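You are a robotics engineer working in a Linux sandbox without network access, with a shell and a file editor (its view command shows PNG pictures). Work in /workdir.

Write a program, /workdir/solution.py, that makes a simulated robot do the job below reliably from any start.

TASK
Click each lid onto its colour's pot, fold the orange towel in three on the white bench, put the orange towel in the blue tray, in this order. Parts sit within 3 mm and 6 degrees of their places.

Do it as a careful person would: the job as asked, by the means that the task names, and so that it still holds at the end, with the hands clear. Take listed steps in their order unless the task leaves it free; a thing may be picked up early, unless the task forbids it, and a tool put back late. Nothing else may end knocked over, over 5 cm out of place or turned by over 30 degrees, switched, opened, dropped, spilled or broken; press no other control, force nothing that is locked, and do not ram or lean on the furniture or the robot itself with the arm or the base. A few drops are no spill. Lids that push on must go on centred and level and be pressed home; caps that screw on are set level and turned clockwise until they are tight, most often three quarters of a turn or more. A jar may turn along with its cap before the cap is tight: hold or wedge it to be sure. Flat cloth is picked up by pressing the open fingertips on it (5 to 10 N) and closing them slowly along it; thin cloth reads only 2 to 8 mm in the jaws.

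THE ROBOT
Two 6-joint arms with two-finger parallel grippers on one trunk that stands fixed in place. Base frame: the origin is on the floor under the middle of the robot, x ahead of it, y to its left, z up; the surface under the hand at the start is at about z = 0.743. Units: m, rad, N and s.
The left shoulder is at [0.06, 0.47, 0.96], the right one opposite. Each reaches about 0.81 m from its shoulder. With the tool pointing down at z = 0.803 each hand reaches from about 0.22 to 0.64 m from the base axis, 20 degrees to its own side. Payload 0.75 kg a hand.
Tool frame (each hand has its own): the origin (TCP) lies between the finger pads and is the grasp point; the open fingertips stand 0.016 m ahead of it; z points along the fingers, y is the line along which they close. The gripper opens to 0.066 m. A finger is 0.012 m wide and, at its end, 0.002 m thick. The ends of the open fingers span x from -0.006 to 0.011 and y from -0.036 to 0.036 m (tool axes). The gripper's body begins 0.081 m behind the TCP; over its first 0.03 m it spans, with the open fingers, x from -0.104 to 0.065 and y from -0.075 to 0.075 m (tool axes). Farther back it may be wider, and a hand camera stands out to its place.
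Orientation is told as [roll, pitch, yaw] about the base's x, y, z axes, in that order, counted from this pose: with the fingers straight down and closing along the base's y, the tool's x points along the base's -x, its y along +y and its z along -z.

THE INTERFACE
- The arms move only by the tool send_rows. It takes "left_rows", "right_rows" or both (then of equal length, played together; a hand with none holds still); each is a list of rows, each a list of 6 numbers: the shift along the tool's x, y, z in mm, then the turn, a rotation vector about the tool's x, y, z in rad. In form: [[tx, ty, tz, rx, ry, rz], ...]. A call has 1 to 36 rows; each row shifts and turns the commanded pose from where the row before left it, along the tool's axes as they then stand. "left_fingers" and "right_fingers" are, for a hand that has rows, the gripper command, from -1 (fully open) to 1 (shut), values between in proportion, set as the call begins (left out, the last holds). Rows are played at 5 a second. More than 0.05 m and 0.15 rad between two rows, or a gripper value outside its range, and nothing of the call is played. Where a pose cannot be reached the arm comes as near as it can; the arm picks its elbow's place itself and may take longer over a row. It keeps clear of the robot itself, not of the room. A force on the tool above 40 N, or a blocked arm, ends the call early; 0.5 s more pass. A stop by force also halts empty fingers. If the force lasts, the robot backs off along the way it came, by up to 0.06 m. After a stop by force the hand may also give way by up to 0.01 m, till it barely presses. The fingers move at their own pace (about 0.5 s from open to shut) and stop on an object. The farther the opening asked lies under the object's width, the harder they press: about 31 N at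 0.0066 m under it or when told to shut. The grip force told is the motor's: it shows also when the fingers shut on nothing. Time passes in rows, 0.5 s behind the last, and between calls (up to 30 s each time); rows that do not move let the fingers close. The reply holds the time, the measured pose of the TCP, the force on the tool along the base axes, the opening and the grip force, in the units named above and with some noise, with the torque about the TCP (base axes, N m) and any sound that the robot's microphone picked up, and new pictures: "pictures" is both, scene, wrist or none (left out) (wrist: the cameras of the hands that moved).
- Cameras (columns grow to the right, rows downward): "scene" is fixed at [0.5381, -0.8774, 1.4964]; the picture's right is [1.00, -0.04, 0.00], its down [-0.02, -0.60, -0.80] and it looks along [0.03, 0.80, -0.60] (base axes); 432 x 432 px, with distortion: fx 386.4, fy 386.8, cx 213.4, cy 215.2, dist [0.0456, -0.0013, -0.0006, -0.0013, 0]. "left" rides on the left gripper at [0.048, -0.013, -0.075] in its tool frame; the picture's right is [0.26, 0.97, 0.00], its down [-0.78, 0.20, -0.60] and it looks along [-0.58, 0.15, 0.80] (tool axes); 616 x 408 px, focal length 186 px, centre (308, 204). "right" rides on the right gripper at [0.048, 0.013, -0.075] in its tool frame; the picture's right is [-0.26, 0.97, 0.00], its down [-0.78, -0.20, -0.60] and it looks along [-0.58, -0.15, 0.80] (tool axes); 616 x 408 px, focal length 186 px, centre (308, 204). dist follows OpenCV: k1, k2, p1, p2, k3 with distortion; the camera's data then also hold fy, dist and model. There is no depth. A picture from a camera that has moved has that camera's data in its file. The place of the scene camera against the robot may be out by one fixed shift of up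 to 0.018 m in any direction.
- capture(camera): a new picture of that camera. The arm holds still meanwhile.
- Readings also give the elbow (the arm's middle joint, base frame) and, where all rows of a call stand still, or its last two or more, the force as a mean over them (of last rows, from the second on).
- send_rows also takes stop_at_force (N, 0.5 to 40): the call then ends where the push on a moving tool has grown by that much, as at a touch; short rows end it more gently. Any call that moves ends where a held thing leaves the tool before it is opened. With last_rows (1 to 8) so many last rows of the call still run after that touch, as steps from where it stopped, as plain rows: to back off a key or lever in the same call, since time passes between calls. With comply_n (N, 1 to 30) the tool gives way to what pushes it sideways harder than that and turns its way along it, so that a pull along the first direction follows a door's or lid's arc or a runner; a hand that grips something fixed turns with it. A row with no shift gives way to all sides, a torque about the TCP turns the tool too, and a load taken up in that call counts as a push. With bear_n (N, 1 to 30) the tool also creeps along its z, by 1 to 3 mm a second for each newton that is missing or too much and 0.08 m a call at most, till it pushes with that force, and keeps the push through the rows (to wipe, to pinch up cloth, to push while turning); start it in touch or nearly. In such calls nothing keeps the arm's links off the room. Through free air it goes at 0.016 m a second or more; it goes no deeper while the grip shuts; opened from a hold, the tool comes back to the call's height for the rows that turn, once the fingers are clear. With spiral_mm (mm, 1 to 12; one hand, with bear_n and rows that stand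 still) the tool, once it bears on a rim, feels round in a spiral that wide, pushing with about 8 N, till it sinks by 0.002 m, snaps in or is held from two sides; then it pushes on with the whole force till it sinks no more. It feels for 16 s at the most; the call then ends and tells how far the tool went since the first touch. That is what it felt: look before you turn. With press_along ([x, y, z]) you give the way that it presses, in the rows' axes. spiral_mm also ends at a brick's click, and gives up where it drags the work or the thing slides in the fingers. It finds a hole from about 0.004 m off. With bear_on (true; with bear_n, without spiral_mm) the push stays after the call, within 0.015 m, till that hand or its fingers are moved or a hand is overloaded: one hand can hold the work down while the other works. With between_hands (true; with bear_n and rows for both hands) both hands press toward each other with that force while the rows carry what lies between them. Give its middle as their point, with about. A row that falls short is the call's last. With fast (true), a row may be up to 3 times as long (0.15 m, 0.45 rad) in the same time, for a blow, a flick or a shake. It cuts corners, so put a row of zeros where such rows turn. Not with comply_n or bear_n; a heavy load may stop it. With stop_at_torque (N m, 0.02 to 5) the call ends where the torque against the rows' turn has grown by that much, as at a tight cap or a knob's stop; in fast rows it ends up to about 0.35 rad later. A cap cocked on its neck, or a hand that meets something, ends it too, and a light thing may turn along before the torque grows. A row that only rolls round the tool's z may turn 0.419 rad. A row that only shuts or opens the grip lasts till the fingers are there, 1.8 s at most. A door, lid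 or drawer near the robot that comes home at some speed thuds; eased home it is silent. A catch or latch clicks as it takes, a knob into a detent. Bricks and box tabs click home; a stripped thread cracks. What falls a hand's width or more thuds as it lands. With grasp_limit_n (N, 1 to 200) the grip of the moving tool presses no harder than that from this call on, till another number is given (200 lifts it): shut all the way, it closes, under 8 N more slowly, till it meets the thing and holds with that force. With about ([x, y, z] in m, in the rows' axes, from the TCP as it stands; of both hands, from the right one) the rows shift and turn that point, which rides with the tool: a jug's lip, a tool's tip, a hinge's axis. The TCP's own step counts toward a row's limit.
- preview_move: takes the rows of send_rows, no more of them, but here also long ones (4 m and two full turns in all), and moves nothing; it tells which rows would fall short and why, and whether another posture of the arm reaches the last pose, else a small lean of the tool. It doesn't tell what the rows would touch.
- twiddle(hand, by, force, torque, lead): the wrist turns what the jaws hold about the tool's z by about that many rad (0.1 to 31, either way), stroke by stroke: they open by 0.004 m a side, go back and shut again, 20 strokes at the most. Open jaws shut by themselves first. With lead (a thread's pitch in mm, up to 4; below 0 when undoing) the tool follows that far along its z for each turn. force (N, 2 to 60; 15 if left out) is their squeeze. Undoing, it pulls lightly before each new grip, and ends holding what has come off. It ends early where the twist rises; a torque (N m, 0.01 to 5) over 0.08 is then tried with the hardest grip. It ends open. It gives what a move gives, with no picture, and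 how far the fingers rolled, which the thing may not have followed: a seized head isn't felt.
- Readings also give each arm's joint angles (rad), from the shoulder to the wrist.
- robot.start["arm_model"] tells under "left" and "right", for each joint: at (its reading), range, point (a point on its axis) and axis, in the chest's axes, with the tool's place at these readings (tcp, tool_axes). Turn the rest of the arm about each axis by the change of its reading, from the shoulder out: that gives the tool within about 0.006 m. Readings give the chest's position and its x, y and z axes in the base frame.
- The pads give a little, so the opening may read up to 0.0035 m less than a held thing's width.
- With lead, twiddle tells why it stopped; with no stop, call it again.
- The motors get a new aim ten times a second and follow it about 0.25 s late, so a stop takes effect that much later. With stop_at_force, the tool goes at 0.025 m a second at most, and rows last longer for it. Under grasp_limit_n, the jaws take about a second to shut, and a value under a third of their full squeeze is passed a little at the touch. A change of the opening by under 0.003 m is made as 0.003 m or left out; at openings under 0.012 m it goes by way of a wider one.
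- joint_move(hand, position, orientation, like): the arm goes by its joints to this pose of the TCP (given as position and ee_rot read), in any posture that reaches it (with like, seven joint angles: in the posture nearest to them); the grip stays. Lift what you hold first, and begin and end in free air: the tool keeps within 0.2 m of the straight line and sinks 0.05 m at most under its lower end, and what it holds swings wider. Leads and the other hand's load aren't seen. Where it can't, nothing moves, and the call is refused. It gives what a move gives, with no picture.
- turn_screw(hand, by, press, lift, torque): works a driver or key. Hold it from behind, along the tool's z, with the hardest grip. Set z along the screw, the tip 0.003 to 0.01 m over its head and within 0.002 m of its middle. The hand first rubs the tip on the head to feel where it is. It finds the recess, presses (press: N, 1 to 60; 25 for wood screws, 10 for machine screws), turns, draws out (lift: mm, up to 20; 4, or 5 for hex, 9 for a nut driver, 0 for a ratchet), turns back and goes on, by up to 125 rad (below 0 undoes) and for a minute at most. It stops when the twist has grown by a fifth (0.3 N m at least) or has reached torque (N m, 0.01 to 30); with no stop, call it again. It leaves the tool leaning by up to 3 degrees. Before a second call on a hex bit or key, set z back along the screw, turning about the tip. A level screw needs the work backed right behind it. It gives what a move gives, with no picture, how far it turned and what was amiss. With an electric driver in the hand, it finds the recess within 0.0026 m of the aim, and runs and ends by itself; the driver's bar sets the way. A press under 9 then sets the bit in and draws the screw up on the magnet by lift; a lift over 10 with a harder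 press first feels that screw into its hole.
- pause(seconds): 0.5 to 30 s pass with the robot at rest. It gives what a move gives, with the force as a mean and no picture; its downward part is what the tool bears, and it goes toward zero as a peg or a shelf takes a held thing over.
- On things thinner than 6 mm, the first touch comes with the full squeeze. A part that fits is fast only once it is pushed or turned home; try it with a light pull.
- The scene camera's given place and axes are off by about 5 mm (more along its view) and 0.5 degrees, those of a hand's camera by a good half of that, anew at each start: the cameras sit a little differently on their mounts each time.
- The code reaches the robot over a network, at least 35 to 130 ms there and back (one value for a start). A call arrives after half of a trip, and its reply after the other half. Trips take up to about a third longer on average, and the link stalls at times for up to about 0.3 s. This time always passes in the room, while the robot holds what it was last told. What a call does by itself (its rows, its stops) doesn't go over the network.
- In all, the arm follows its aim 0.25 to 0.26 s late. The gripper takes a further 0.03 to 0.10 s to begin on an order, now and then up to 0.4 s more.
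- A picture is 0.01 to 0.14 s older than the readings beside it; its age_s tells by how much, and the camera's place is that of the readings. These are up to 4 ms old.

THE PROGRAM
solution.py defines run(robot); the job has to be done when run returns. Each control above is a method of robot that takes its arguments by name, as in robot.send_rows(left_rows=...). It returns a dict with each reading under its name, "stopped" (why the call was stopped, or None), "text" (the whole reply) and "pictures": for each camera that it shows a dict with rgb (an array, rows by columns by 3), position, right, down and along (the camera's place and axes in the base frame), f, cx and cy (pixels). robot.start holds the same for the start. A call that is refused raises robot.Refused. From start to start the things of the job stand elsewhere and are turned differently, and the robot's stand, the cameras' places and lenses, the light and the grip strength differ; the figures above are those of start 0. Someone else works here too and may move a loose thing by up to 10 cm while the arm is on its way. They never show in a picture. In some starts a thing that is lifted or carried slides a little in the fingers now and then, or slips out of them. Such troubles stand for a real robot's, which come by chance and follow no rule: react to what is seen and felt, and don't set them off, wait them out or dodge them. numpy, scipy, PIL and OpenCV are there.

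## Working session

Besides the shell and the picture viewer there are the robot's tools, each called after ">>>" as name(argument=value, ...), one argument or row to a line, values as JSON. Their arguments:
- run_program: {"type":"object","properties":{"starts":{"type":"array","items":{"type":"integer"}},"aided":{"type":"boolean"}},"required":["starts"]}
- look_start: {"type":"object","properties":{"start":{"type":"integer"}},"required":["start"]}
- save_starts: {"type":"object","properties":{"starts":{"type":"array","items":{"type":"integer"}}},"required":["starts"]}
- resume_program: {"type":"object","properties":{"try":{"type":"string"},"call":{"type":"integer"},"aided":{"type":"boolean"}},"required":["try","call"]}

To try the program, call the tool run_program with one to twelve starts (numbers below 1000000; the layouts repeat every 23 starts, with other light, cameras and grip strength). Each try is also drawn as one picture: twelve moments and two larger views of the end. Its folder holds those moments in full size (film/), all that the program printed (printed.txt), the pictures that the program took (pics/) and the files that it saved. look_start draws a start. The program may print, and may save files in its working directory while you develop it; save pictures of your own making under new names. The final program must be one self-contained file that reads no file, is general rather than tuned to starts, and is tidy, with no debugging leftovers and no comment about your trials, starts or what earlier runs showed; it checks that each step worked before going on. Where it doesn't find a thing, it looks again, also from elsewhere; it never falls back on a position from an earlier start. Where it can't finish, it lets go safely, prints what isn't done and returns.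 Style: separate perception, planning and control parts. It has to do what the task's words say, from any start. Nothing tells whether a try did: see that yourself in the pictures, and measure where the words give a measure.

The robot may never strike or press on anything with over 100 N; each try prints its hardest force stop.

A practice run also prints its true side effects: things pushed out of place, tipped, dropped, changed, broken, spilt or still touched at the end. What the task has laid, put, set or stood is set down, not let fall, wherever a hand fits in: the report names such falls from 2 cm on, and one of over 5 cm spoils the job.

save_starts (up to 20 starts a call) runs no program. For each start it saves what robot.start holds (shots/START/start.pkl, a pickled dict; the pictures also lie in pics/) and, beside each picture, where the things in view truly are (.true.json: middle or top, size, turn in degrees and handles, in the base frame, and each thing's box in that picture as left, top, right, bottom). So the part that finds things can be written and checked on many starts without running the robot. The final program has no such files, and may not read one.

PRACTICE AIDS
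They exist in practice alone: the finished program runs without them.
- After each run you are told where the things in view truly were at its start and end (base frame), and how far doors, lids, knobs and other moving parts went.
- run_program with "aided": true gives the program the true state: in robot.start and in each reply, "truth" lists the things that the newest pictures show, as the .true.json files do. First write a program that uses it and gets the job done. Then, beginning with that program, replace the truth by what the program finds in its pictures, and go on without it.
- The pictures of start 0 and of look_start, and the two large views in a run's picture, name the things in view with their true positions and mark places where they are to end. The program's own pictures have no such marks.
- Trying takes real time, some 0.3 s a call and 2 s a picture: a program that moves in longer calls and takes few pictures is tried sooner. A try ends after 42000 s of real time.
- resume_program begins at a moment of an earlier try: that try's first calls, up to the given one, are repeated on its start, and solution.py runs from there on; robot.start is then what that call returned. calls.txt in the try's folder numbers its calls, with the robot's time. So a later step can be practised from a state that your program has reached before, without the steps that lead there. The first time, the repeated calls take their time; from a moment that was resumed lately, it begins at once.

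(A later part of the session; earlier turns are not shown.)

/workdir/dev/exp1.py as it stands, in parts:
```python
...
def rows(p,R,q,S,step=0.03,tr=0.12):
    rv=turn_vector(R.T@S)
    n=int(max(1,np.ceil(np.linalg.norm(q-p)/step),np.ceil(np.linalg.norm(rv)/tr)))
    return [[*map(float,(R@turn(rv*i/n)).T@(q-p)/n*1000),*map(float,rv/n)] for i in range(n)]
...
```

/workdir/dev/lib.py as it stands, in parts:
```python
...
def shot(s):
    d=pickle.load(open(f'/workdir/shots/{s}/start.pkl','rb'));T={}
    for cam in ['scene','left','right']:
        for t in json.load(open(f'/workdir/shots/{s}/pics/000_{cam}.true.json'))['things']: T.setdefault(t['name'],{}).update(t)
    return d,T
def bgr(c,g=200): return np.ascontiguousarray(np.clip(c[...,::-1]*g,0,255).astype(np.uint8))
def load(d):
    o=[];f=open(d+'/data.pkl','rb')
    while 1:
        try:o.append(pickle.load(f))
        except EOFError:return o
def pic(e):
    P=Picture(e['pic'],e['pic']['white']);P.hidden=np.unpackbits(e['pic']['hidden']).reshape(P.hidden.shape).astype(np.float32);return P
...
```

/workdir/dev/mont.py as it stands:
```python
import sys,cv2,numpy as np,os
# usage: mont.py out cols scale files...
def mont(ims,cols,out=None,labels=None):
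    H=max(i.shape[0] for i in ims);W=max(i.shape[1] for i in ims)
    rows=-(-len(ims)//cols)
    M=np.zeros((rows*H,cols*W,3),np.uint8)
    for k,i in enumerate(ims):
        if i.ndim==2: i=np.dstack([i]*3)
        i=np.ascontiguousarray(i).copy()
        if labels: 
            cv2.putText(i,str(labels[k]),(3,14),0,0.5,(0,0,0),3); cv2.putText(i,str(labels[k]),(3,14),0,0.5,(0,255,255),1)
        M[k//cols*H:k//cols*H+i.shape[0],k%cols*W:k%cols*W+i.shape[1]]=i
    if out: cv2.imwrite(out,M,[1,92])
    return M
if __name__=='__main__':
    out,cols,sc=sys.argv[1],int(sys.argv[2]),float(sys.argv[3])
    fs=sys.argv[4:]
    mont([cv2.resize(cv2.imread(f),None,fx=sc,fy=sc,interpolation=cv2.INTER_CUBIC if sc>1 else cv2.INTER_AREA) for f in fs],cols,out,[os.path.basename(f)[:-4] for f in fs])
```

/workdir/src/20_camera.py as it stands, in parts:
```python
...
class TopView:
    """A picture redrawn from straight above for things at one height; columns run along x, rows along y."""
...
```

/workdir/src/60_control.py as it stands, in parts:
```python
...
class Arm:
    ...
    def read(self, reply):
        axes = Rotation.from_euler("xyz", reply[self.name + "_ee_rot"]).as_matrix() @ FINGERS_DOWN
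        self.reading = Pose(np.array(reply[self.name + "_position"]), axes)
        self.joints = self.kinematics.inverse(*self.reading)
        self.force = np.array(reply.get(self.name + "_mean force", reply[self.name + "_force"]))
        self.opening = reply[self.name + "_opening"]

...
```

>>> run_program(
  starts=[1,2,3,4,5,6,8,9,10,11,15,16],
  aided=true,
)

```text
start 1: the program ran to its end; ended at 343 s after 245 calls; force stops 0; side effects: none; picture: runs/013_start1/film.png
truly, at the start (base frame, m): paint pot block middle [0.583, 0.497, 0.757], turned 120.0 degrees; purple pot lid middle [0.535, 0.299, 0.738], turned -33.0 degrees; green pot lid middle [0.413, 0.479, 0.738], turned 127.0 degrees; yellow pot lid middle [0.374, 0.105, 0.738], turned 80.0 degrees; red pot lid middle [0.375, 0.264, 0.738], turned 160.0 degrees; blue pot lid middle [0.318, 0.378, 0.738], turned 107.0 degrees; orange towel middle [0.507, 0.033, 0.75], its own corners [[0.406, 0.058, 0.731], [0.479, 0.111, 0.758], [0.579, 0.072, 0.731], [0.485, -0.117, 0.732]], 25% lying open; white bench top [0.602, 0.08, 0.73], turned -88.0 degrees; blue tray top [0.494, -0.294, 0.734], turned -88.0 degrees; blue tray middle [0.494, -0.294, 0.748], turned -88.0 degrees
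truly, at the end (base frame, m): paint pot block middle [0.584, 0.497, 0.757], turned 120.0 degrees; purple pot lid middle [0.563, 0.422, 0.779], turned -13.0 degrees; green pot lid middle [0.509, 0.518, 0.779], turned 134.0 degrees; yellow pot lid middle [0.659, 0.477, 0.779], turned 137.0 degrees; red pot lid middle [0.604, 0.572, 0.779], turned -156.0 degrees; blue pot lid middle [0.584, 0.497, 0.779], turned 129.0 degrees; orange towel middle [0.467, -0.274, 0.747], its own corners [[0.371, -0.348, 0.735], [0.579, -0.326, 0.735], [0.578, -0.325, 0.735], [0.367, -0.32, 0.745]], 30% lying open; white bench top [0.602, 0.08, 0.73], turned -88.0 degrees; blue tray top [0.495, -0.321, 0.734], turned -87.0 degrees; blue tray middle [0.495, -0.321, 0.748], turned -87.0 degrees

start 2: the program ran to its end; ended at 338 s after 222 calls; force stops 0; side effects: none; picture: runs/013_start2/film.png
truly, at the start (base frame, m): paint pot block middle [0.54, 0.273, 0.77], turned -91.0 degrees; purple pot lid middle [0.508, 0.126, 0.751], turned -103.0 degrees; green pot lid middle [0.362, 0.265, 0.751], turned 30.0 degrees; yellow pot lid middle [0.417, 0.475, 0.751], turned 159.0 degrees; red pot lid middle [0.33, 0.155, 0.751], turned 84.0 degrees; blue pot lid middle [0.35, 0.382, 0.751], turned 164.0 degrees; orange towel middle [0.487, -0.022, 0.76], its own corners [[0.399, 0.019, 0.744], [0.537, 0.068, 0.744], [0.558, 0.0, 0.744], [0.423, -0.143, 0.745]], 27% lying open; white bench top [0.572, 0.022, 0.743], turned -94.0 degrees; blue tray top [0.426, -0.339, 0.747], turned -94.0 degrees; blue tray middle [0.426, -0.339, 0.761], turned -94.0 degrees
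truly, at the end (base frame, m): paint pot block middle [0.54, 0.274, 0.77], turned -91.0 degrees; purple pot lid middle [0.596, 0.327, 0.792], turned -81.0 degrees; green pot lid middle [0.594, 0.217, 0.792], turned 38.0 degrees; yellow pot lid middle [0.486, 0.33, 0.792], turned 139.0 degrees; red pot lid middle [0.484, 0.22, 0.792], turned 102.0 degrees; blue pot lid middle [0.54, 0.274, 0.792], turned 147.0 degrees; orange towel middle [0.445, -0.358, 0.761], its own corners [[0.552, -0.271, 0.753], [0.322, -0.348, 0.748], [0.308, -0.383, 0.749], [0.54, -0.327, 0.765]], 29% lying open; white bench top [0.572, 0.022, 0.743], turned -94.0 degrees; blue tray top [0.426, -0.339, 0.747], turned -94.0 degrees; blue tray middle [0.426, -0.339, 0.761], turned -94.0 degrees

start 3: the program ran to its end; ended at 414 s after 276 calls; force stops 4, the hardest at 55 N; side effects: none; picture: runs/013_start3/film.png
truly, at the start (base frame, m): paint pot block middle [0.644, 0.385, 0.776], turned -5.0 degrees; purple pot lid middle [0.312, 0.243, 0.757], turned 24.0 degrees; green pot lid middle [0.449, 0.458, 0.757], turned 62.0 degrees; yellow pot lid middle [0.355, 0.417, 0.757], turned -38.0 degrees; red pot lid middle [0.467, 0.259, 0.757], turned 123.0 degrees; blue pot lid middle [0.371, 0.56, 0.757], turned -52.0 degrees; orange towel middle [0.475, 0.085, 0.768], its own corners [[0.387, 0.092, 0.75], [0.488, 0.17, 0.785], [0.559, 0.129, 0.75], [0.499, -0.05, 0.751]], 28% lying open; white bench top [0.573, 0.055, 0.749], turned -91.0 degrees; blue tray top [0.449, -0.314, 0.753], turned -91.0 degrees; blue tray middle [0.449, -0.314, 0.766], turned -91.0 degrees
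truly, at the end (base frame, m): paint pot block middle [0.65, 0.384, 0.776], turned -5.0 degrees; purple pot lid middle [0.599, 0.443, 0.798], turned 65.0 degrees; green pot lid middle [0.709, 0.434, 0.798], turned 63.0 degrees; yellow pot lid middle [0.59, 0.333, 0.798], turned -43.0 degrees; red pot lid middle [0.7, 0.325, 0.798], turned 135.0 degrees; blue pot lid middle [0.65, 0.384, 0.798], turned -78.0 degrees; orange towel middle [0.474, 0.008, 0.751], its own corners [[0.608, -0.132, 0.782], [0.61, 0.125, 0.752], [0.308, 0.17, 0.754], [0.288, -0.106, 0.76]], 89% lying open; white bench top [0.573, 0.055, 0.749], turned -91.0 degrees; blue tray top [0.451, -0.333, 0.753], turned -87.0 degrees; blue tray middle [0.451, -0.333, 0.766], turned -87.0 degrees

start 4: the program ran to its end; ended at 251 s after 158 calls; force stops 1, the hardest at 40 N; side effects: none; picture: runs/013_start4/film.png
truly, at the start (base frame, m): paint pot block middle [0.74, 0.383, 0.768], turned 101.0 degrees; purple pot lid middle [0.364, 0.132, 0.749], turned 177.0 degrees; green pot lid middle [0.468, 0.438, 0.749], turned -175.0 degrees; yellow pot lid middle [0.578, 0.199, 0.749], turned -101.0 degrees; red pot lid middle [0.462, 0.213, 0.749], turned -174.0 degrees; blue pot lid middle [0.475, 0.345, 0.749], turned -57.0 degrees; orange towel middle [0.525, -0.005, 0.761], its own corners [[0.447, 0.044, 0.742], [0.526, 0.08, 0.77], [0.601, 0.005, 0.742], [0.458, -0.093, 0.753]], 25% lying open; white bench top [0.595, 0.03, 0.741], turned -94.0 degrees; blue tray top [0.451, -0.331, 0.745], turned -94.0 degrees; blue tray middle [0.451, -0.331, 0.759], turned -94.0 degrees
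truly, at the end (base frame, m): paint pot block middle [0.74, 0.383, 0.768], turned 101.0 degrees; purple pot lid middle [0.353, 0.11, 0.749], turned 167.0 degrees; green pot lid middle [0.468, 0.438, 0.749], turned -175.0 degrees; yellow pot lid middle [0.588, 0.212, 0.749], turned -108.0 degrees; blue pot lid middle [0.475, 0.345, 0.749], turned -57.0 degrees; orange towel middle [0.453, -0.333, 0.761], its own corners [[0.457, -0.322, 0.746], [0.618, -0.359, 0.746], [0.528, -0.355, 0.776], [0.357, -0.426, 0.746]], 35% lying open; white bench top [0.595, 0.03, 0.741], turned -94.0 degrees; blue tray top [0.451, -0.331, 0.745], turned -94.0 degrees; blue tray middle [0.451, -0.331, 0.759], turned -94.0 degrees
the pots were not found

start 5: the program ran to its end; ended at 385 s after 268 calls; force stops 0; side effects: none; picture: runs/013_start5/film.png
truly, at the start (base frame, m): paint pot block middle [0.616, 0.425, 0.771], turned 161.0 degrees; purple pot lid middle [0.556, 0.174, 0.752], turned 98.0 degrees; green pot lid middle [0.42, 0.333, 0.752], turned 150.0 degrees; yellow pot lid middle [0.309, 0.142, 0.752], turned -116.0 degrees; red pot lid middle [0.433, 0.142, 0.752], turned 125.0 degrees; blue pot lid middle [0.399, 0.439, 0.752], turned 117.0 degrees; orange towel middle [0.412, -0.048, 0.763], its own corners [[0.332, 0.0, 0.745], [0.48, 0.038, 0.745], [0.513, -0.063, 0.745], [0.364, -0.192, 0.745]], 28% lying open; white bench top [0.57, 0.001, 0.744], turned -97.0 degrees; blue tray top [0.407, -0.352, 0.748], turned -97.0 degrees; blue tray middle [0.407, -0.352, 0.761], turned -97.0 degrees
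truly, at the end (base frame, m): paint pot block middle [0.628, 0.425, 0.771], turned 162.0 degrees; purple pot lid middle [0.664, 0.356, 0.793], turned 120.0 degrees; green pot lid middle [0.559, 0.389, 0.793], turned 164.0 degrees; yellow pot lid middle [0.697, 0.461, 0.793], turned -61.0 degrees; red pot lid middle [0.593, 0.494, 0.793], turned 171.0 degrees; blue pot lid middle [0.628, 0.425, 0.793], turned 128.0 degrees; orange towel middle [0.405, -0.36, 0.76], its own corners [[0.296, -0.298, 0.75], [0.554, -0.361, 0.758], [0.528, -0.465, 0.749], [0.247, -0.391, 0.758]], 34% lying open; white bench top [0.57, 0.001, 0.744], turned -97.0 degrees; blue tray top [0.407, -0.352, 0.748], turned -97.0 degrees; blue tray middle [0.407, -0.352, 0.761], turned -97.0 degrees

start 6: the program ran to its end; ended at 401 s after 278 calls; force stops 0; side effects: none; picture: runs/013_start6/film.png
truly, at the start (base frame, m): paint pot block middle [0.614, 0.322, 0.757], turned -47.0 degrees; purple pot lid middle [0.378, 0.528, 0.738], turned 1.0 degrees; green pot lid middle [0.417, 0.332, 0.738], turned -26.0 degrees; yellow pot lid middle [0.34, 0.203, 0.738], turned 37.0 degrees; red pot lid middle [0.483, 0.164, 0.738], turned 128.0 degrees; blue pot lid middle [0.588, 0.528, 0.738], turned 64.0 degrees; orange towel middle [0.458, -0.009, 0.747], its own corners [[0.358, -0.001, 0.731], [0.468, 0.091, 0.731], [0.589, 0.037, 0.731], [0.452, -0.168, 0.731]], 33% lying open; white bench top [0.599, 0.019, 0.73], turned -96.0 degrees; blue tray top [0.442, -0.337, 0.734], turned -96.0 degrees; blue tray middle [0.442, -0.337, 0.748], turned -96.0 degrees
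truly, at the end (base frame, m): paint pot block middle [0.615, 0.322, 0.757], turned -46.0 degrees; purple pot lid middle [0.616, 0.4, 0.78], turned -16.0 degrees; yellow pot lid middle [0.537, 0.324, 0.78], turned 64.0 degrees; red pot lid middle [0.613, 0.244, 0.78], turned 142.0 degrees; blue pot lid middle [0.615, 0.322, 0.78], turned 43.0 degrees; orange towel middle [0.498, 0.005, 0.733], its own corners [[0.596, -0.154, 0.742], [0.672, 0.081, 0.744], [0.342, 0.176, 0.735], [0.296, -0.108, 0.739]], 89% lying open; white bench top [0.599, 0.019, 0.73], turned -96.0 degrees; blue tray top [0.442, -0.337, 0.734], turned -96.0 degrees; blue tray middle [0.442, -0.337, 0.748], turned -96.0 degrees

start 8: the program ran to its end; ended at 452 s after 336 calls; force stops 0; side effects: none; picture: runs/013_start8/film.png
truly, at the start (base frame, m): paint pot block middle [0.637, 0.267, 0.76], turned -135.0 degrees; purple pot lid middle [0.498, 0.462, 0.741], turned -156.0 degrees; green pot lid middle [0.395, 0.451, 0.741], turned 72.0 degrees; yellow pot lid middle [0.407, 0.343, 0.741], turned -32.0 degrees; red pot lid middle [0.416, 0.175, 0.741], turned 88.0 degrees; blue pot lid middle [0.3, 0.323, 0.741], turned -46.0 degrees; orange towel middle [0.523, 0.07, 0.753], its own corners [[0.44, 0.087, 0.734], [0.505, 0.152, 0.759], [0.621, 0.097, 0.734], [0.505, -0.061, 0.735]], 25% lying open; white bench top [0.578, 0.048, 0.733], turned -92.0 degrees; blue tray top [0.447, -0.318, 0.737], turned -92.0 degrees; blue tray middle [0.447, -0.318, 0.75], turned -92.0 degrees
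truly, at the end (base frame, m): paint pot block middle [0.636, 0.265, 0.76], turned -132.0 degrees; purple pot lid middle [0.735, 0.361, 0.741], turned -154.0 degrees; green pot lid middle [0.641, 0.187, 0.782], turned 82.0 degrees; yellow pot lid middle [0.632, 0.343, 0.782], turned -22.0 degrees; red pot lid middle [0.559, 0.261, 0.782], turned 108.0 degrees; blue pot lid middle [0.636, 0.265, 0.782], turned -37.0 degrees; orange towel middle [0.361, 0.104, 0.742], its own corners [[0.212, 0.158, 0.68], [0.403, 0.038, 0.734], [0.508, 0.172, 0.734], [0.412, 0.036, 0.734]], 40% lying open; white bench top [0.578, 0.048, 0.733], turned -92.0 degrees; blue tray top [0.447, -0.318, 0.737], turned -92.0 degrees; blue tray middle [0.447, -0.318, 0.75], turned -92.0 degrees
these lids are not clicked on: purple

start 9: the program ran to its end; ended at 412 s after 277 calls; force stops 1, the hardest at 40 N; side effects: none; picture: runs/013_start9/film.png
truly, at the start (base frame, m): paint pot block middle [0.591, 0.356, 0.765], turned 152.0 degrees; purple pot lid middle [0.445, 0.219, 0.746], turned -93.0 degrees; green pot lid middle [0.351, 0.441, 0.746], turned -81.0 degrees; yellow pot lid middle [0.369, 0.253, 0.746], turned 21.0 degrees; red pot lid middle [0.532, 0.171, 0.746], turned 166.0 degrees; blue pot lid middle [0.371, 0.123, 0.746], turned -160.0 degrees; orange towel middle [0.491, -0.066, 0.758], its own corners [[0.405, 0.013, 0.745], [0.567, 0.009, 0.739], [0.574, -0.083, 0.739], [0.412, -0.197, 0.74]], 28% lying open; white bench top [0.573, -0.026, 0.738], turned -96.0 degrees; blue tray top [0.415, -0.381, 0.742], turned -96.0 degrees; blue tray middle [0.415, -0.381, 0.756], turned -96.0 degrees
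truly, at the end (base frame, m): paint pot block middle [0.593, 0.356, 0.765], turned 152.0 degrees; purple pot lid middle [0.616, 0.281, 0.787], turned -79.0 degrees; green pot lid middle [0.519, 0.332, 0.787], turned -92.0 degrees; red pot lid middle [0.57, 0.43, 0.787], turned -159.0 degrees; blue pot lid middle [0.593, 0.356, 0.787], turned -125.0 degrees; orange towel middle [0.47, 0.01, 0.74], its own corners [[0.266, -0.108, 0.747], [0.303, 0.17, 0.739], [0.676, 0.126, 0.743], [0.634, -0.152, 0.741]], 97% lying open; white bench top [0.573, -0.026, 0.738], turned -96.0 degrees; blue tray top [0.415, -0.381, 0.742], turned -96.0 degrees; blue tray middle [0.415, -0.381, 0.756], turned -96.0 degrees

start 10: the program ran to its end; ended at 369 s after 271 calls; force stops 0; side effects: none; picture: runs/013_start10/film.png
truly, at the start (base frame, m): paint pot block middle [0.61, 0.273, 0.767], turned -174.0 degrees; purple pot lid middle [0.315, 0.451, 0.748], turned 136.0 degrees; green pot lid middle [0.437, 0.494, 0.748], turned -144.0 degrees; yellow pot lid middle [0.318, 0.134, 0.748], turned -15.0 degrees; red pot lid middle [0.41, 0.238, 0.748], turned 157.0 degrees; blue pot lid middle [0.291, 0.295, 0.748], turned 137.0 degrees; orange towel middle [0.462, -0.019, 0.76], its own corners [[0.37, -0.014, 0.741], [0.481, 0.078, 0.741], [0.536, 0.016, 0.741], [0.443, -0.166, 0.743]], 28% lying open; white bench top [0.571, 0.039, 0.74], turned -92.0 degrees; blue tray top [0.435, -0.326, 0.744], turned -92.0 degrees; blue tray middle [0.435, -0.326, 0.758], turned -92.0 degrees
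truly, at the end (base frame, m): paint pot block middle [0.618, 0.269, 0.767], turned -173.0 degrees; purple pot lid middle [0.679, 0.222, 0.789], turned 153.0 degrees; green pot lid middle [0.57, 0.208, 0.789], turned -174.0 degrees; yellow pot lid middle [0.325, 0.151, 0.748], turned -13.0 degrees; red pot lid middle [0.557, 0.317, 0.789], turned 175.0 degrees; blue pot lid middle [0.618, 0.269, 0.789], turned 155.0 degrees; orange towel middle [0.446, -0.334, 0.756], its own corners [[0.408, -0.345, 0.746], [0.316, -0.368, 0.755], [0.35, -0.273, 0.751], [0.527, -0.385, 0.745]], 33% lying open; white bench top [0.571, 0.039, 0.74], turned -92.0 degrees; blue tray top [0.435, -0.326, 0.744], turned -92.0 degrees; blue tray middle [0.435, -0.326, 0.758], turned -92.0 degrees
these lids are not clicked on: yellow

start 11: the program ran to its end; ended at 318 s after 228 calls; force stops 0; side effects: none; picture: runs/013_start11/film.png
truly, at the start (base frame, m): paint pot block middle [0.645, 0.419, 0.769], turned -58.0 degrees; purple pot lid middle [0.35, 0.256, 0.75], turned 99.0 degrees; green pot lid middle [0.466, 0.391, 0.75], turned 35.0 degrees; yellow pot lid middle [0.386, 0.491, 0.75], turned 94.0 degrees; red pot lid middle [0.522, 0.12, 0.75], turned 18.0 degrees; blue pot lid middle [0.428, 0.272, 0.75], turned 86.0 degrees; orange towel middle [0.503, -0.055, 0.762], its own corners [[0.409, -0.039, 0.744], [0.475, 0.02, 0.761], [0.58, -0.021, 0.743], [0.466, -0.206, 0.767]], 26% lying open; white bench top [0.574, -0.013, 0.742], turned -97.0 degrees; blue tray top [0.412, -0.367, 0.746], turned -97.0 degrees; blue tray middle [0.412, -0.367, 0.76], turned -97.0 degrees
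truly, at the end (base frame, m): paint pot block middle [0.648, 0.418, 0.769], turned -58.0 degrees; purple pot lid middle [0.665, 0.494, 0.791], turned 137.0 degrees; green pot lid middle [0.723, 0.401, 0.791], turned 42.0 degrees; yellow pot lid middle [0.572, 0.436, 0.791], turned 84.0 degrees; red pot lid middle [0.63, 0.343, 0.791], turned 40.0 degrees; blue pot lid middle [0.648, 0.418, 0.791], turned 110.0 degrees; orange towel middle [0.43, -0.376, 0.757], its own corners [[0.57, -0.337, 0.747], [0.295, -0.309, 0.756], [0.315, -0.356, 0.762], [0.549, -0.391, 0.75]], 31% lying open; white bench top [0.574, -0.013, 0.742], turned -97.0 degrees; blue tray top [0.412, -0.367, 0.746], turned -97.0 degrees; blue tray middle [0.412, -0.367, 0.76], turned -97.0 degrees

start 15: the program ran to its end; ended at 293 s after 180 calls; force stops 0; side effects: none; picture: runs/013_start15/film.png
truly, at the start (base frame, m): paint pot block middle [0.657, 0.445, 0.762], turned -88.0 degrees; purple pot lid middle [0.557, 0.283, 0.743], turned 43.0 degrees; green pot lid middle [0.521, 0.55, 0.743], turned -170.0 degrees; yellow pot lid middle [0.612, 0.194, 0.743], turned -163.0 degrees; red pot lid middle [0.412, 0.204, 0.743], turned 180.0 degrees; blue pot lid middle [0.369, 0.639, 0.743], turned -126.0 degrees; orange towel middle [0.471, 0.035, 0.754], its own corners [[0.375, 0.087, 0.748], [0.536, 0.104, 0.735], [0.551, 0.035, 0.735], [0.406, -0.088, 0.737]], 28% lying open; white bench top [0.592, 0.067, 0.735], turned -96.0 degrees; blue tray top [0.437, -0.29, 0.739], turned -96.0 degrees; blue tray middle [0.437, -0.29, 0.752], turned -96.0 degrees
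truly, at the end (base frame, m): paint pot block middle [0.657, 0.445, 0.762], turned -88.0 degrees; purple pot lid middle [0.557, 0.283, 0.743], turned 43.0 degrees; green pot lid middle [0.521, 0.55, 0.743], turned -170.0 degrees; yellow pot lid middle [0.612, 0.194, 0.743], turned -163.0 degrees; red pot lid middle [0.394, 0.566, 0.743], turned -31.0 degrees; blue pot lid middle [0.369, 0.639, 0.743], turned -126.0 degrees; orange towel middle [0.486, 0.015, 0.738], its own corners [[0.556, -0.133, 0.741], [0.619, 0.135, 0.74], [0.325, 0.177, 0.737], [0.304, -0.106, 0.74]], 81% lying open; white bench top [0.592, 0.067, 0.735], turned -96.0 degrees; blue tray top [0.437, -0.29, 0.739], turned -96.0 degrees; blue tray middle [0.437, -0.29, 0.752], turned -96.0 degrees
the pots were not found

start 16: the program ran to its end; ended at 367 s after 271 calls; force stops 0; side effects: none; picture: runs/013_start16/film.png
truly, at the start (base frame, m): paint pot block middle [0.665, 0.34, 0.772], turned 72.0 degrees; purple pot lid middle [0.447, 0.333, 0.753], turned -172.0 degrees; green pot lid middle [0.376, 0.488, 0.753], turned -89.0 degrees; yellow pot lid middle [0.305, 0.178, 0.753], turned -7.0 degrees; red pot lid middle [0.439, 0.205, 0.753], turned 40.0 degrees; blue pot lid middle [0.461, 0.461, 0.753], turned 88.0 degrees; orange towel middle [0.433, 0.044, 0.764], its own corners [[0.346, 0.049, 0.746], [0.46, 0.143, 0.746], [0.52, 0.077, 0.746], [0.426, -0.099, 0.747]], 29% lying open; white bench top [0.584, 0.079, 0.745], turned -92.0 degrees; blue tray top [0.453, -0.287, 0.749], turned -92.0 degrees; blue tray middle [0.453, -0.287, 0.762], turned -92.0 degrees
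truly, at the end (base frame, m): paint pot block middle [0.664, 0.341, 0.772], turned 72.0 degrees; purple pot lid middle [0.594, 0.305, 0.794], turned -170.0 degrees; green pot lid middle [0.628, 0.41, 0.794], turned -98.0 degrees; yellow pot lid middle [0.699, 0.271, 0.794], turned 56.0 degrees; red pot lid middle [0.733, 0.376, 0.794], turned 87.0 degrees; blue pot lid middle [0.664, 0.341, 0.794], turned 77.0 degrees; orange towel middle [0.443, -0.276, 0.764], its own corners [[0.309, -0.241, 0.771], [0.551, -0.32, 0.788], [0.572, -0.247, 0.757], [0.478, -0.285, 0.75]], 29% lying open; white bench top [0.584, 0.079, 0.745], turned -92.0 degrees; blue tray top [0.453, -0.287, 0.749], turned -92.0 degrees; blue tray middle [0.453, -0.287, 0.762], turned -92.0 degrees
```

```bash
cd /workdir; for s in 1 2 3 5 6 9 10 11 16; do echo "== $s"; grep -E "SEE|PINCH|STOP|TEXT [^h]|dir|carry False" runs/013_start$s/log.txt | sed -E 's/\[\[.*\]\] //; s/^#([0-9]+) [0-9]+s/\1/; s/\(the readings.*//' | cut -c1-130 | awk '/SEE/{printf "\n%s",$0;next}{printf " | %s",$0}' | sed "s/[(),']//g; s/PINCH //g" | cut -c1-330; echo; done
```

```text
== 1

128 SEE lay0 0.25 0.076 [0.192 0.094 0.111 0.211] | 129 dir [-0.9995 -0.0326] | 133 True 0.035 9 [r 0.0022 0 l 0.0018 30]
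146 SEE lay1 0.84 0.042 [0.305 0.293 0.349 0.258] | 147 dir [0.9995 0.0326] | 151 STOPPED stopped in row 3 right hand: the held thing left the tool; the commanded pose is now the measured one | 151 False 0.035 9 [r 0.0 12 l 0.002 30] | 156 True 0.035 16 [r 0.0022 12 l 0.0022 30]
169 SEE lay2 0.97 0.021 [0.332 0.271 0.37 0.288] | 170 dir [0.9995 0.0326] | 174 True 0.035 9 [r 0.002 0 l 0.0015 0]
187 SEE lay3 0.9 0.029 [0.307 0.27 0.318 0.267] | 192 False 0.035 9 [r 0.002 30 l 0.0 24] | 197 True 0.035 16 [r 0.0018 30 l 0.0013 24]
207 SEE fold0 0.52 0.024 [0.178 0.268 0.191 0.279] | 212 False 0.035 9 [r 0.0 0 l 0.0015 0] | 217 True 0.035 16 [r 0.0018 0 l 0.0018 0]
227 SEE fold1 0.28 0.028 [0.034 0.274 0.007 0.279] | 232 True 0.055 12 [r 0.0026 0]
244 SEE tray 0.3 0.051 [0.03 0.209 0.001 0.211]

== 2

119 SEE lay0 0.27 0.065 [0.164 0.146 0.071 0.197] | 120 dir [-0.9975  0.0711] | 124 True 0.035 9 [r 0.0008 0 l 0.0022 48] | 125 < carry False | 128 < carry False
137 SEE lay1 0.73 0.035 [0.334 0.273 0.287 0.258] | 138 dir [ 0.9975 -0.0711] | 142 True 0.035 9 [r 0.0017 30 l 0.002 0]
155 SEE lay2 0.96 0.017 [0.36 0.258 0.377 0.292] | 156 dir [ 0.9975 -0.0711] | 160 True 0.035 9 [r 0.002 0 l 0.0017 0]
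173 SEE lay3 0.96 0.025 [0.357 0.253 0.362 0.255] | 178 True 0.035 9 [r 0.0025 30 l 0.0078 42]
188 SEE fold0 0.58 0.026 [0.153 0.252 0.133 0.237] | 193 True 0.035 9 [r 0.0022 0 l 0.0017 0]
203 SEE fold1 0.35 0.036 [0.105 0.257 0.117 0.235] | 208 True 0.055 12 [r 0.0087 0]
221 SEE tray 0.29 0.048 [0.059 0.243 0.038 0.239]

== 3

127 SEE lay0 0.28 0.054 [0.181 0.132 0.089 0.189] | 128 dir [-0.9999  0.0127] | 132 False 0.035 9 [r 0.0021 18 l 0.0 12] | 135 STOPPED stopped in row 3 right hand: the force on the tool passed its limit at 40 N  | 137 True 0.035 16 [r 0.0021 18 l 0.0023 12]
150 SEE lay1 0.85 0.029 [0.308 0.222 0.318 0.255] | 151 dir [ 0.9999 -0.0127] | 155 STOPPED stopped in row 3 left hand: the held thing left the tool; the commanded pose is now the measured one | 155 False 0.035 9 [r 0.0 0 l 0.0 0] | 160 True 0.035 16 [r 0.0026 0 l 0.0023 0]
173 SEE lay2 0.77 0.03 [0.26 0.29 0.261 0.242] | 174 dir [ 0.9999 -0.0127] | 176 STOPPED stopped in row 2 right hand: the force on the tool passed its limit at 55 N  | 178 False 0.035 9 [r 0.0 0 l 0.0 0] | 181 STOPPED stopped in row 3 right hand: the force on the tool passed its limit at 41 N  | 183 True 0.035 16 [r 0.0021 0 l 0
196 SEE lay3 0.86 0.029 [0.306 0.273 0.308 0.28] | 201 True 0.05 3 [r 0.0029 0 l 0.0018 0] | 209 STOPPED stopped in row 3 right hand: the force on the tool passed its limit at 40 N  | 211 STOPPED stopped in row 3 left hand: the held thing left the tool; the commanded pose is now the measured one | 211 False 0.02 16 [r 0.0 12 l 0

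== 5

158 SEE lay0 0.28 0.061 [0.195 0.153 0.106 0.197] | 159 dir [-0.9939  0.1103] | 163 True 0.035 9 [r 0.0025 0 l 0.003 48]
176 SEE lay1 0.78 0.033 [0.301 0.288 0.279 0.233] | 177 dir [ 0.9939 -0.1103] | 181 STOPPED stopped in row 3 right hand: the held thing left the tool; the commanded pose is now the measured one | 181 False 0.035 9 [r 0.0 0 l 0.0015 18] | 186 True 0.035 16 [r 0.002 0 l 0.0018 18]
199 SEE lay2 0.99 0.023 [0.364 0.285 0.372 0.279] | 200 dir [ 0.9939 -0.1103] | 204 True 0.035 9 [r 0.0025 0 l 0.002 0]
217 SEE lay3 0.85 0.044 [0.303 0.292 0.297 0.252] | 222 True 0.035 9 [r 0.0022 12 l 0.0025 30]
232 SEE fold0 0.48 0.04 [0.131 0.294 0.117 0.241] | 237 False 0.035 9 [r 0.0 0 l 0.002 0] | 242 False 0.035 16 [r 0.0 0 l 0.0018 0]
250 SEE fold1 0.5 0.039 [0.132 0.286 0.107 0.242] | 255 True 0.055 12 [r 0.004 0]
267 SEE tray 0.34 0.056 [0.105 0.266 0.108 0.291]

== 6

147 SEE lay0 0.33 0.059 [0.192 0.143 0.133 0.247] | 148 dir [ 0.995  -0.0997] | 152 True 0.035 9 [r 0.0021 0 l 0.007 30]
165 SEE lay1 0.95 0.02 [0.373 0.293 0.368 0.247] | 166 dir [ 0.995  -0.0997] | 170 True 0.035 9 [r 0.0018 0 l 0.0021 0]
183 SEE lay2 0.9 0.039 [0.325 0.254 0.32 0.273] | 184 dir [ 0.995  -0.0997] | 188 STOPPED stopped in row 3 left hand: the held thing left the tool; the commanded pose is now the measured one | 188 False 0.035 9 [r 0.0021 0 l 0.0 0] | 193 False 0.035 16 [r 0.0024 0 l 0.0 0]
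201 SEE lay3 0.9 0.037 [0.339 0.252 0.323 0.274] | 206 True 0.035 9 [r 0.0028 0 l 0.0024 0] | 216 False 0.05 9 [r 0.0 12 l 0.0021 30] | 223 TEXT left hand out of reach approached as far as the arm can: row 5 row 5: the arm would meet the other arm; short by 0.019  | 223 TEXT right hand out of reach approached as far as the arm c

== 9

137 SEE lay0 0.28 0.068 [0.21 0.162 0.092 0.198] | 138 dir [-0.9938  0.1112] | 142 False 0.035 9 [r 0.0025 0 l 0.0 48] | 147 False 0.035 16 [r 0.004 0 l 0.0 48]
155 SEE lay1 0.31 0.055 [0.227 0.163 0.092 0.207] | 156 dir [-0.9938  0.1112] | 160 True 0.035 9 [r 0.0022 6 l 0.0018 48] | 161 TEXT left hand out of reach approached as far as the arm can: row 4 row 4: the arm would meet the other arm; short by 0.005  | 161 TEXT the left wrist leant on something up to 7 N | 161 < carry False
174 SEE lay2 0.9 0.033 [0.318 0.275 0.38 0.287] | 175 dir [ 0.9938 -0.1112] | 179 STOPPED stopped in row 3 left hand: the held thing left the tool; the commanded pose is now the measured one | 179 False 0.035 9 [r 0.0022 6 l 0.0 30] | 182 STOPPED stopped in row 3 right hand: the force on the tool passed its limit at 40 N  | 184 
197 SEE lay3 0.99 0.013 [0.378 0.292 0.376 0.28] | 202 True 0.035 16 [r 0.0022 0 l 0.0022 0] | 212 STOPPED stopped in row 3 right hand: the held thing left the tool; the commanded pose is now the measured one | 212 False 0.02 9 [r 0.0 18 l 0.0007 30] | 222 STOPPED stopped in row 3 right hand: the held thing left the tool; the co

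== 10

160 SEE lay0 0.28 0.068 [0.169 0.144 0.083 0.204] | 161 dir [-0.999   0.0439] | 165 False 0.035 9 [r 0.0023 0 l 0.0 30] | 170 False 0.035 16 [r 0.0023 0 l 0.0 30]
178 SEE lay1 0.33 0.06 [0.18 0.143 0.078 0.254] | 179 dir [-0.999   0.0439] | 181 STOPPED stopped in row 5 right hand: the arm was blocked hand on the other arm; the commanded pose is now the measured one | 183 False 0.035 9 [r 0.0 0 l 0.0 0] | 188 False 0.035 16 [r 0.0017 0 l 0.0 0]
196 SEE lay2 0.34 0.062 [0.215 0.152 0.085 0.259] | 197 dir [ 0.999  -0.0439] | 201 False 0.035 9 [r 0.0023 0 l 0.0 24] | 206 True 0.035 16 [r 0.0026 0 l 0.0017 24]
219 SEE lay3 0.98 0.025 [0.36 0.295 0.376 0.278] | 224 True 0.035 9 [r 0.0026 30 l 0.002 48]
234 SEE fold0 0.57 0.026 [0.137 0.293 0.158 0.28] | 239 STOPPED stopped in row 3 left hand: the held thing left the tool; the commanded pose is now the measured one | 239 False 0.035 9 [r 0.0 0 l 0.0 0] | 244 False 0.035 16 [r 0.002 0 l 0.0 0]
252 SEE fold1 0.57 0.025 [0.126 0.275 0.151 0.281] | 257 True 0.055 12 [r 0.003 0]
270 SEE tray 0.33 0.045 [0.126 0.095 0.101 0.21]

== 11

120 SEE lay0 0.26 0.061 [0.178 0.09 0.114 0.219] | 121 dir [-0.9933  0.1153] | 125 False 0.035 9 [r 0.0021 0 l 0.0 48] | 130 True 0.035 16 [r 0.0032 0 l 0.0019 48]
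143 SEE lay1 0.69 0.03 [0.267 0.203 0.256 0.249] | 144 dir [ 0.9933 -0.1153] | 148 True 0.035 9 [r 0.0025 0 l 0.0027 0]
161 SEE lay2 0.74 0.036 [0.369 0.197 0.283 0.272] | 162 dir [ 0.9933 -0.1153] | 166 True 0.035 9 [r 0.0022 30 l 0.0016 30]
179 SEE lay3 0.98 0.017 [0.381 0.295 0.378 0.271] | 184 True 0.035 9 [r 0.0029 24 l 0.0022 36]
194 SEE fold0 0.55 0.022 [0.165 0.295 0.15 0.245] | 199 True 0.035 9 [r 0.0011 0 l 0.0018 0]
209 SEE fold1 0.29 0.031 [0.065 0.28 0.062 0.248] | 214 True 0.055 12 [r 0.0048 0]
227 SEE tray 0.31 0.05 [0.058 0.277 0.051 0.237]

== 16

184 SEE lay0 0.29 0.061 [0.168 0.148 0.089 0.2] | 185 dir [-0.9995  0.0323] | 189 True 0.035 9 [r 0.0019 0 l 0.0019 12]
202 SEE lay1 0.8 0.03 [0.297 0.294 0.308 0.2] | 203 dir [ 0.9995 -0.0323] | 207 True 0.035 9 [r 0.0019 18 l 0.0023 6]
220 SEE lay2 1.0 0.015 [0.384 0.278 0.375 0.29] | 225 True 0.035 9 [r 0.0015 30 l 0.0023 30]
235 SEE fold0 0.58 0.029 [0.137 0.259 0.16 0.291] | 240 False 0.035 9 [r 0.0 0 l 0.0 0] | 245 False 0.035 16 [r 0.0 0 l 0.0015 0]
253 SEE fold1 0.59 0.026 [0.131 0.259 0.167 0.28] | 258 True 0.055 12 [r 0.0034 0]
270 SEE tray 0.29 0.064 [0.176 0.255 0.082 0.102]
```

```bash
cd /workdir/dev && cat > tv.py <<'E'
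# usage: tv.py run cell cam starts...   top views at each SEE
from lib import *
import re
run,cell,cam=sys.argv[1],float(sys.argv[2]),sys.argv[3];rows=[]
for s in sys.argv[4:]:
    D=[e for e in load(f'../runs/{run}_start{s}') if e['kind']=='pic' and e['cam']==cam];z=shot(int(s)%23)[1]['white bench']['top'][2];row=[]
    for n,tag in re.findall(r'#(\d+) \d+s SEE (\w+)',open(f'../runs/{run}_start{s}/log.txt').read()):
        e=[e for e in D if e['n']<=int(n)][-1];y=-.3 if tag=='tray' else 0
        row.append((bgr(TopView(pic(e),z+.003,(.2,y-.23),(.74,y+.25),cell).colour)[::-1],f'{s} {tag} {e["n"]}'))
    rows.append(row)
c=max(map(len,rows));A=[x for r in rows for x in r+[(np.zeros((2,2,3),np.uint8),'')]*(c-len(r))]
mont([a[0] for a in A],c,'../view/a.jpg',[a[1] for a in A])
E
python3 tv.py 013 .002 right 1 2 5 10 11 16
```

```text
(no output)
```

View /workdir/view/a.jpg

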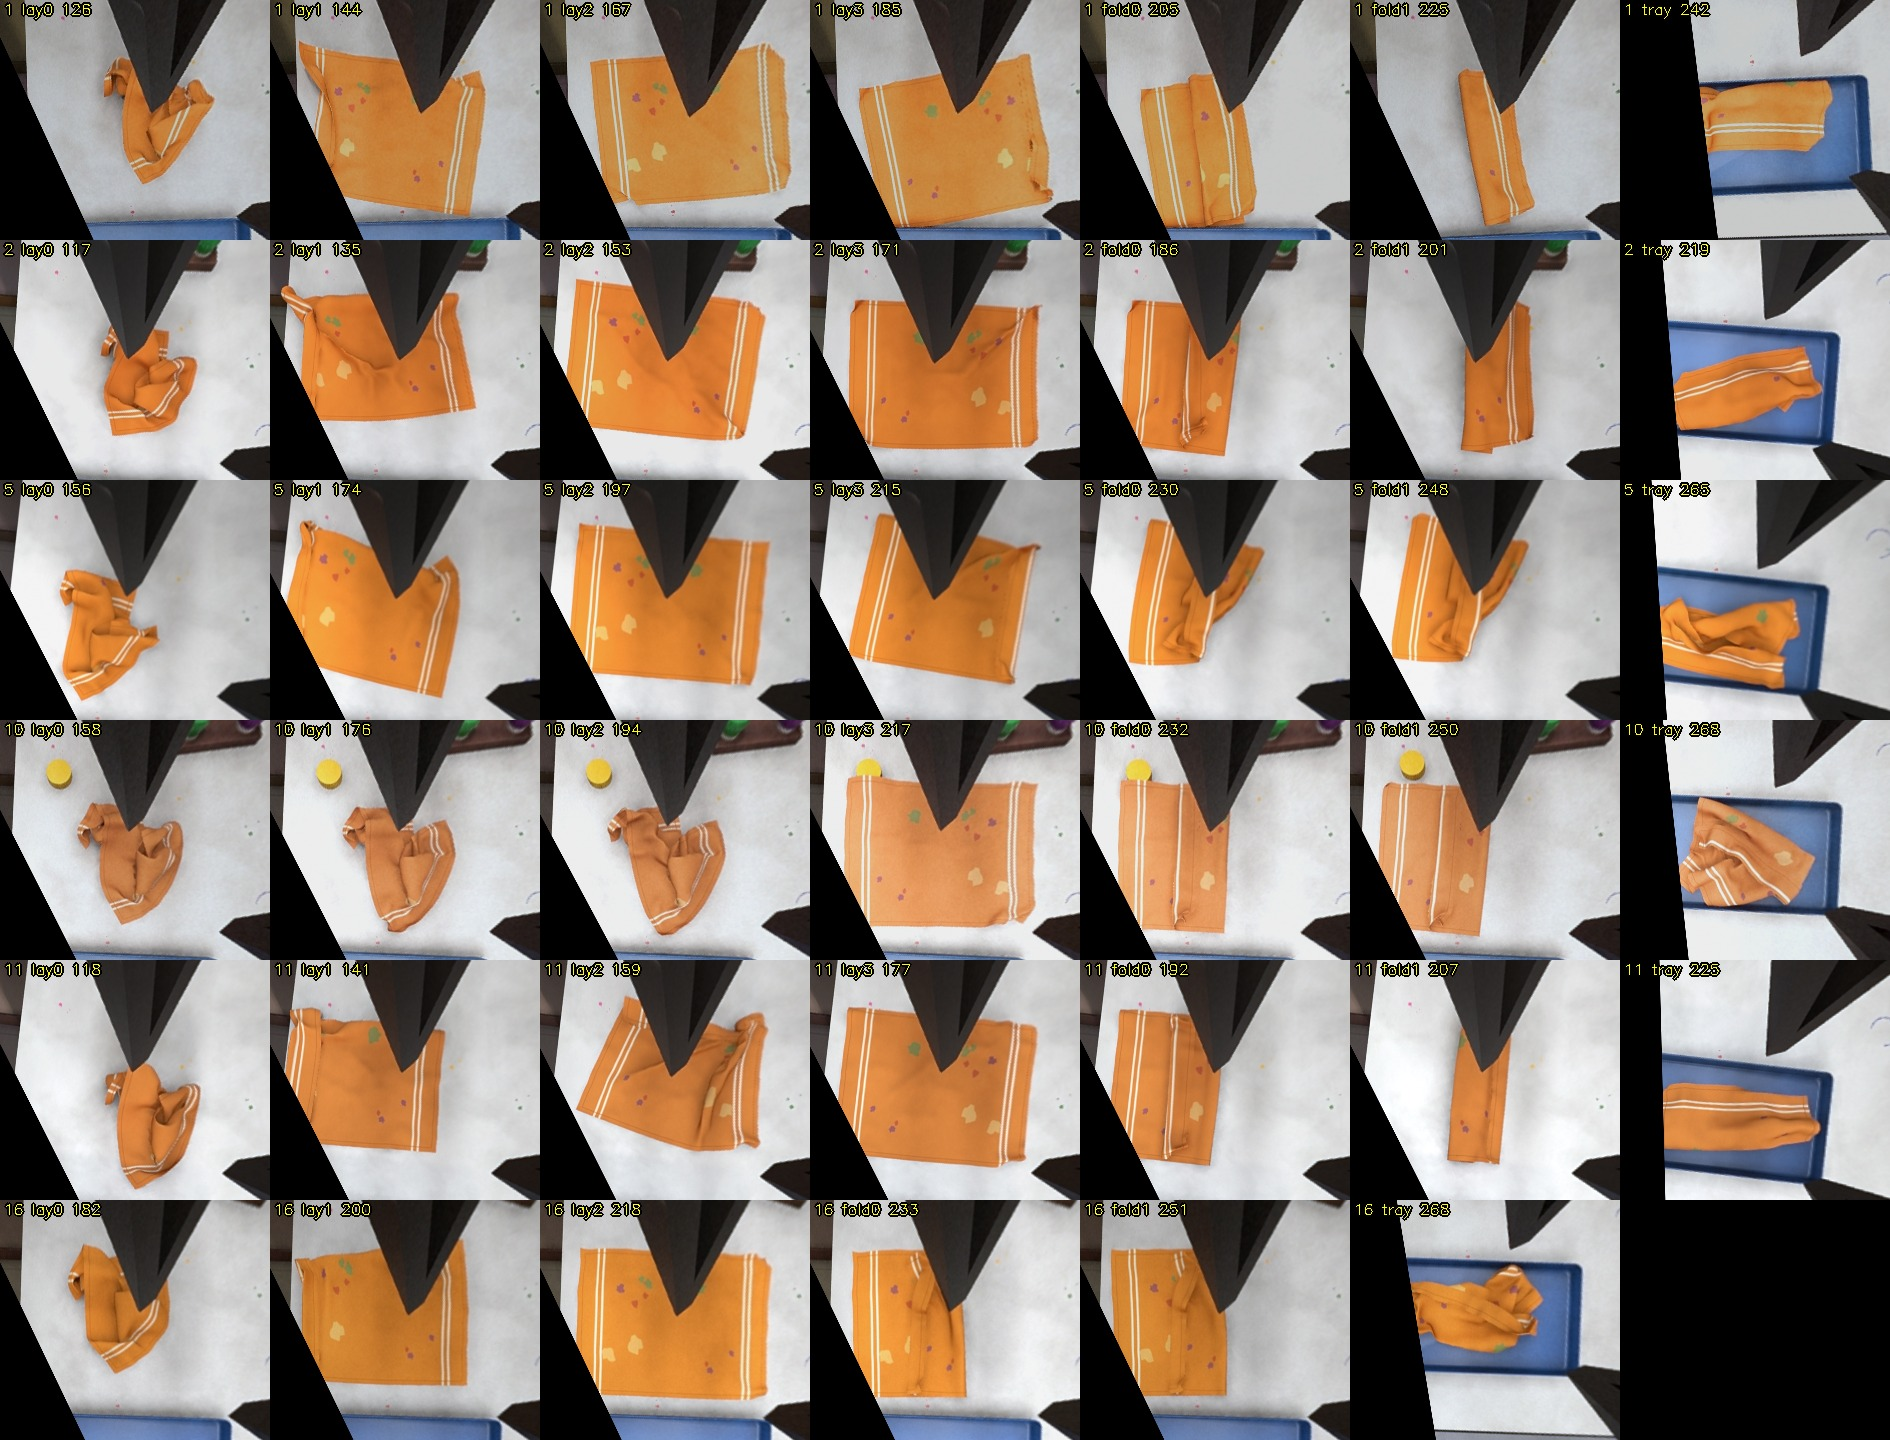

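```bash
cd /workdir && for s in 3 6 9 15; do echo "== $s"; sed -n '/TEST/,$p' runs/013_start$s/log.txt | grep -vE "cost|TEXT" | sed -E 's/^#([0-9]+) [0-9]+s//; s/\(the readings.*//; s/STOPPED.*held thing.*/LEFT/; s/STOPPED.*force.*/FORCE/; s/ +/ /g' | awk '/TEST/{printf "\n%s",$0;k=0;next}{k++; if(k==1&&$0~/ z /)next; printf " |%s",$0}' | sed "s/[(),']//g; s/PINCH //g; s/\. / /g"; echo; done
```

```text
== 3

 TEST 0 0.05 3 0.005 0 | r z 4.1 F [ 0 -1 13.] op 0.0042 l z 2.8 F [0 0 9.] op 0.0018 | True 0.05 3 [r 0.0029 0 l 0.0018 0]
 TEST 1 0.02 16 0.03 1 | FORCE | r z 4.3 F [-1 -1 4.] op 0.0200 l z 3.4 F [ 9 -7 4.] op 0.0195 | r z 4.0 F [10 5 17.] op 0.0005 l z 3.1 F [ 6 -5 18.] op 0.0008 | LEFT | False 0.02 16 [r 0.0 12 l 0.0 12]
 TEST 0 0.02 3 0.005 0 | r z 4.5 F [-1 -2 9.] op 0.0013 l z 3.1 F [-1 2 6.] op 0.0013 | LEFT | False 0.02 3 [r 0.0003 0 l 0.0005 0]
 TEST 1 0.035 9 0.005 0 | r z 4.6 F [-9 -4 15.] op 0.0018 l z 5.3 F [ 1 0 13.] op 0.0060 | True 0.035 9 [r 0.0018 24 l 0.0018 36]
 TEST 0 0.05 16 0.005 0 | r z 4.0 F [ 0 -3 24.] op 0.0026 l z 2.4 F [-1 3 28.] op 0.0029 | True 0.05 16 [r 0.0023 0 l 0.0018 0]
 TEST 1 0.035 9 0.03 1 | r z 4.1 F [-2 -2 16.] op 0.0060 l z 3.1 F [-3 3 18.] op 0.0034 | LEFT | False 0.035 9 [r 0.0 12 l 0.0018 12]
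 TEST 0 0.035 9 0.015 1 | r z 4.3 F [-2 -3 21.] op 0.0039 l z 2.8 F [-1 1 17.] op 0.0034 | LEFT | False 0.035 9 [r 0.0021 0 l 0.0 0]
 TEST 1 0.02 16 0.03 1 | r z 5.1 F [-10 -8 24.] op 0.0000 l z 3.4 F [-5 5 23.] op 0.0018 | False 0.02 16 [r 0.0 18 l 0.0018 18]
== 6

 TEST 0 0.035 9 0.015 0 | r z 2.8 F [-3 -5 16.] op 0.0035 l z 2.0 F [-2 3 15.] op 0.0088 | True 0.035 9 [r 0.0028 0 l 0.0024 0]
 TEST 1 0.05 9 0.015 0 | r z 4.5 F [-6 -4 12.] op 0.0000 l z 5.1 F [-2 3 13.] op 0.0021 | False 0.05 9 [r 0.0 12 l 0.0021 30]
 TEST 0 0.035 16 0.005 1 | False 0.035 16 [l 0.035 12 r 0.035 36]
 TEST 1 0.035 16 0.03 0 | r z 3.1 F [-5 -3 13.] op 0.0018 l z 4.3 F [ 2 -2 14.] op 0.0038 | True 0.035 16 [r 0.0018 6 l 0.0018 30]
 TEST 0 0.05 16 0.015 0 | r z 2.4 F [-2 -4 13.] op 0.0028 l z 2.0 F [-1 1 5.] op 0.0024 | True 0.05 16 [r 0.0028 0 l 0.0024 0]
 TEST 1 0.035 3 0.03 1 | r z 8.5 F [-1 -1 2.] op 0.0000 l z 14.2 F [ 1 -1 2.] op 0.0018 | False 0.035 3 [r 0.0 6 l 0.0018 36]
 TEST 0 0.05 3 0.03 1 | r z 5.1 F [-2 -4 2.] op 0.0000 l z 11.7 F [-1 2 2.] op 0.0000 | False 0.05 3 [r 0.0 0 l 0.0 0]
 TEST 1 0.035 16 0.03 1 | r z 3.1 F [-1 -3 14.] op 0.0000 l z 4.4 F [-2 1 14.] op 0.0024 | False 0.035 16 [r 0.0 6 l 0.0024 36]
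== 9

 TEST 0 0.035 16 0.03 0 | r z 2.3 F [-2 -2 24.] op 0.0025 l z 3.2 F [-4 6 25.] op 0.0022 | True 0.035 16 [r 0.0022 0 l 0.0022 0]
 TEST 1 0.02 9 0.03 1 | r z 3.1 F [-9 -6 12.] op 0.0000 l z 5.4 F [ 1 -0 10.] op 0.0014 | LEFT | False 0.02 9 [r 0.0 18 l 0.0007 30]
 TEST 0 0.035 16 0.03 1 | r z 2.2 F [-4 -6 25.] op 0.0004 l z 3.3 F [-2 3 24.] op 0.0029 | LEFT | False 0.035 16 [r 0.0 0 l 0.0025 0]
 TEST 1 0.05 16 0.03 1 | r z 2.9 F [-1 -2 19.] op 0.0032 l z 5.3 F [-1 1 21.] op 0.0050 | True 0.05 16 [r 0.0022 18 l 0.0018 30]
 TEST 0 0.02 3 0.03 0 | r z 2.4 F [-2 -2 7.] op 0.0011 l z 3.6 F [-4 5 11.] op 0.0014 | False 0.02 3 [r 0.0007 0 l 0.0 0]
 TEST 1 0.05 9 0.03 0 | r z 3.4 F [-2 -1 11.] op 0.0025 l z 5.8 F [ 3 -1 13.] op 0.0050 | True 0.05 9 [r 0.0025 24 l 0.0029 36]
 TEST 0 0.05 3 0.005 1 | r z 2.5 F [-1 -2 6.] op 0.0018 l z 3.4 F [-2 1 8.] op 0.0022 | True 0.05 3 [r 0.0018 0 l 0.0022 0]
 TEST 1 0.02 16 0.015 1 | r z 2.9 F [ 0 -1 20.] op 0.0025 l z 5.9 F [-10 4 24.] op 0.0000 | False 0.02 16 [r 0.0022 18 l 0.0 42]
== 15

 TEST 0 0.05 16 0.03 1 | r z 1.3 F [-2 -2 21.] op 0.0039 l z 3.8 F [-4 4 24.] op 0.0070 | True 0.05 16 [r 0.0023 0 l 0.0016 0]
 TEST 1 0.02 9 0.005 0 | r z 2.7 F [ 4 1 13.] op 0.0016 l z 6.9 F [ 2 -0 14.] op 0.0004 | LEFT | False 0.02 9 [r 0.0 12 l 0.0 30]
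 TEST 0 0.035 9 0.03 0 | STOPPED stopped in row 6 left hand: the arm was blocked hand on the other arm; the commanded pose is now the measured one | False 0.035 9 [l 0.0351 0 r 0.0351 36]
 TEST 1 0.05 16 0.015 0 | r z 1.3 F [-5 2 21.] op 0.0043 l z 6.8 F [-2 -6 24.] op 0.0043 | True 0.05 16 [r 0.002 6 l 0.002 30]
 TEST 0 0.05 9 0.005 1 | r z 1.6 F [ 2 4 12.] op 0.0023 l z 4.0 F [-2 -1 13.] op 0.0023 | True 0.05 9 [r 0.0023 0 l 0.002 0]
 TEST 1 0.02 16 0.005 1 | r z 1.9 F [-5 -3 21.] op 0.0023 l z 6.2 F [-5 3 22.] op 0.0000 | LEFT | False 0.02 16 [r 0.0 12 l 0.0 24]
 TEST 0 0.02 9 0.015 1 | r z 1.7 F [-1 -2 15.] op 0.0023 l z 4.0 F [-2 3 19.] op 0.0027 | LEFT | False 0.02 9 [r 0.0023 0 l 0.0 0]
 TEST 1 0.05 3 0.03 1 | r z 2.9 F [-8 -6 6.] op 0.0027 l z 6.8 F [-6 4 6.] op 0.0043 | True 0.05 3 [r 0.002 12 l 0.0023 18]
```

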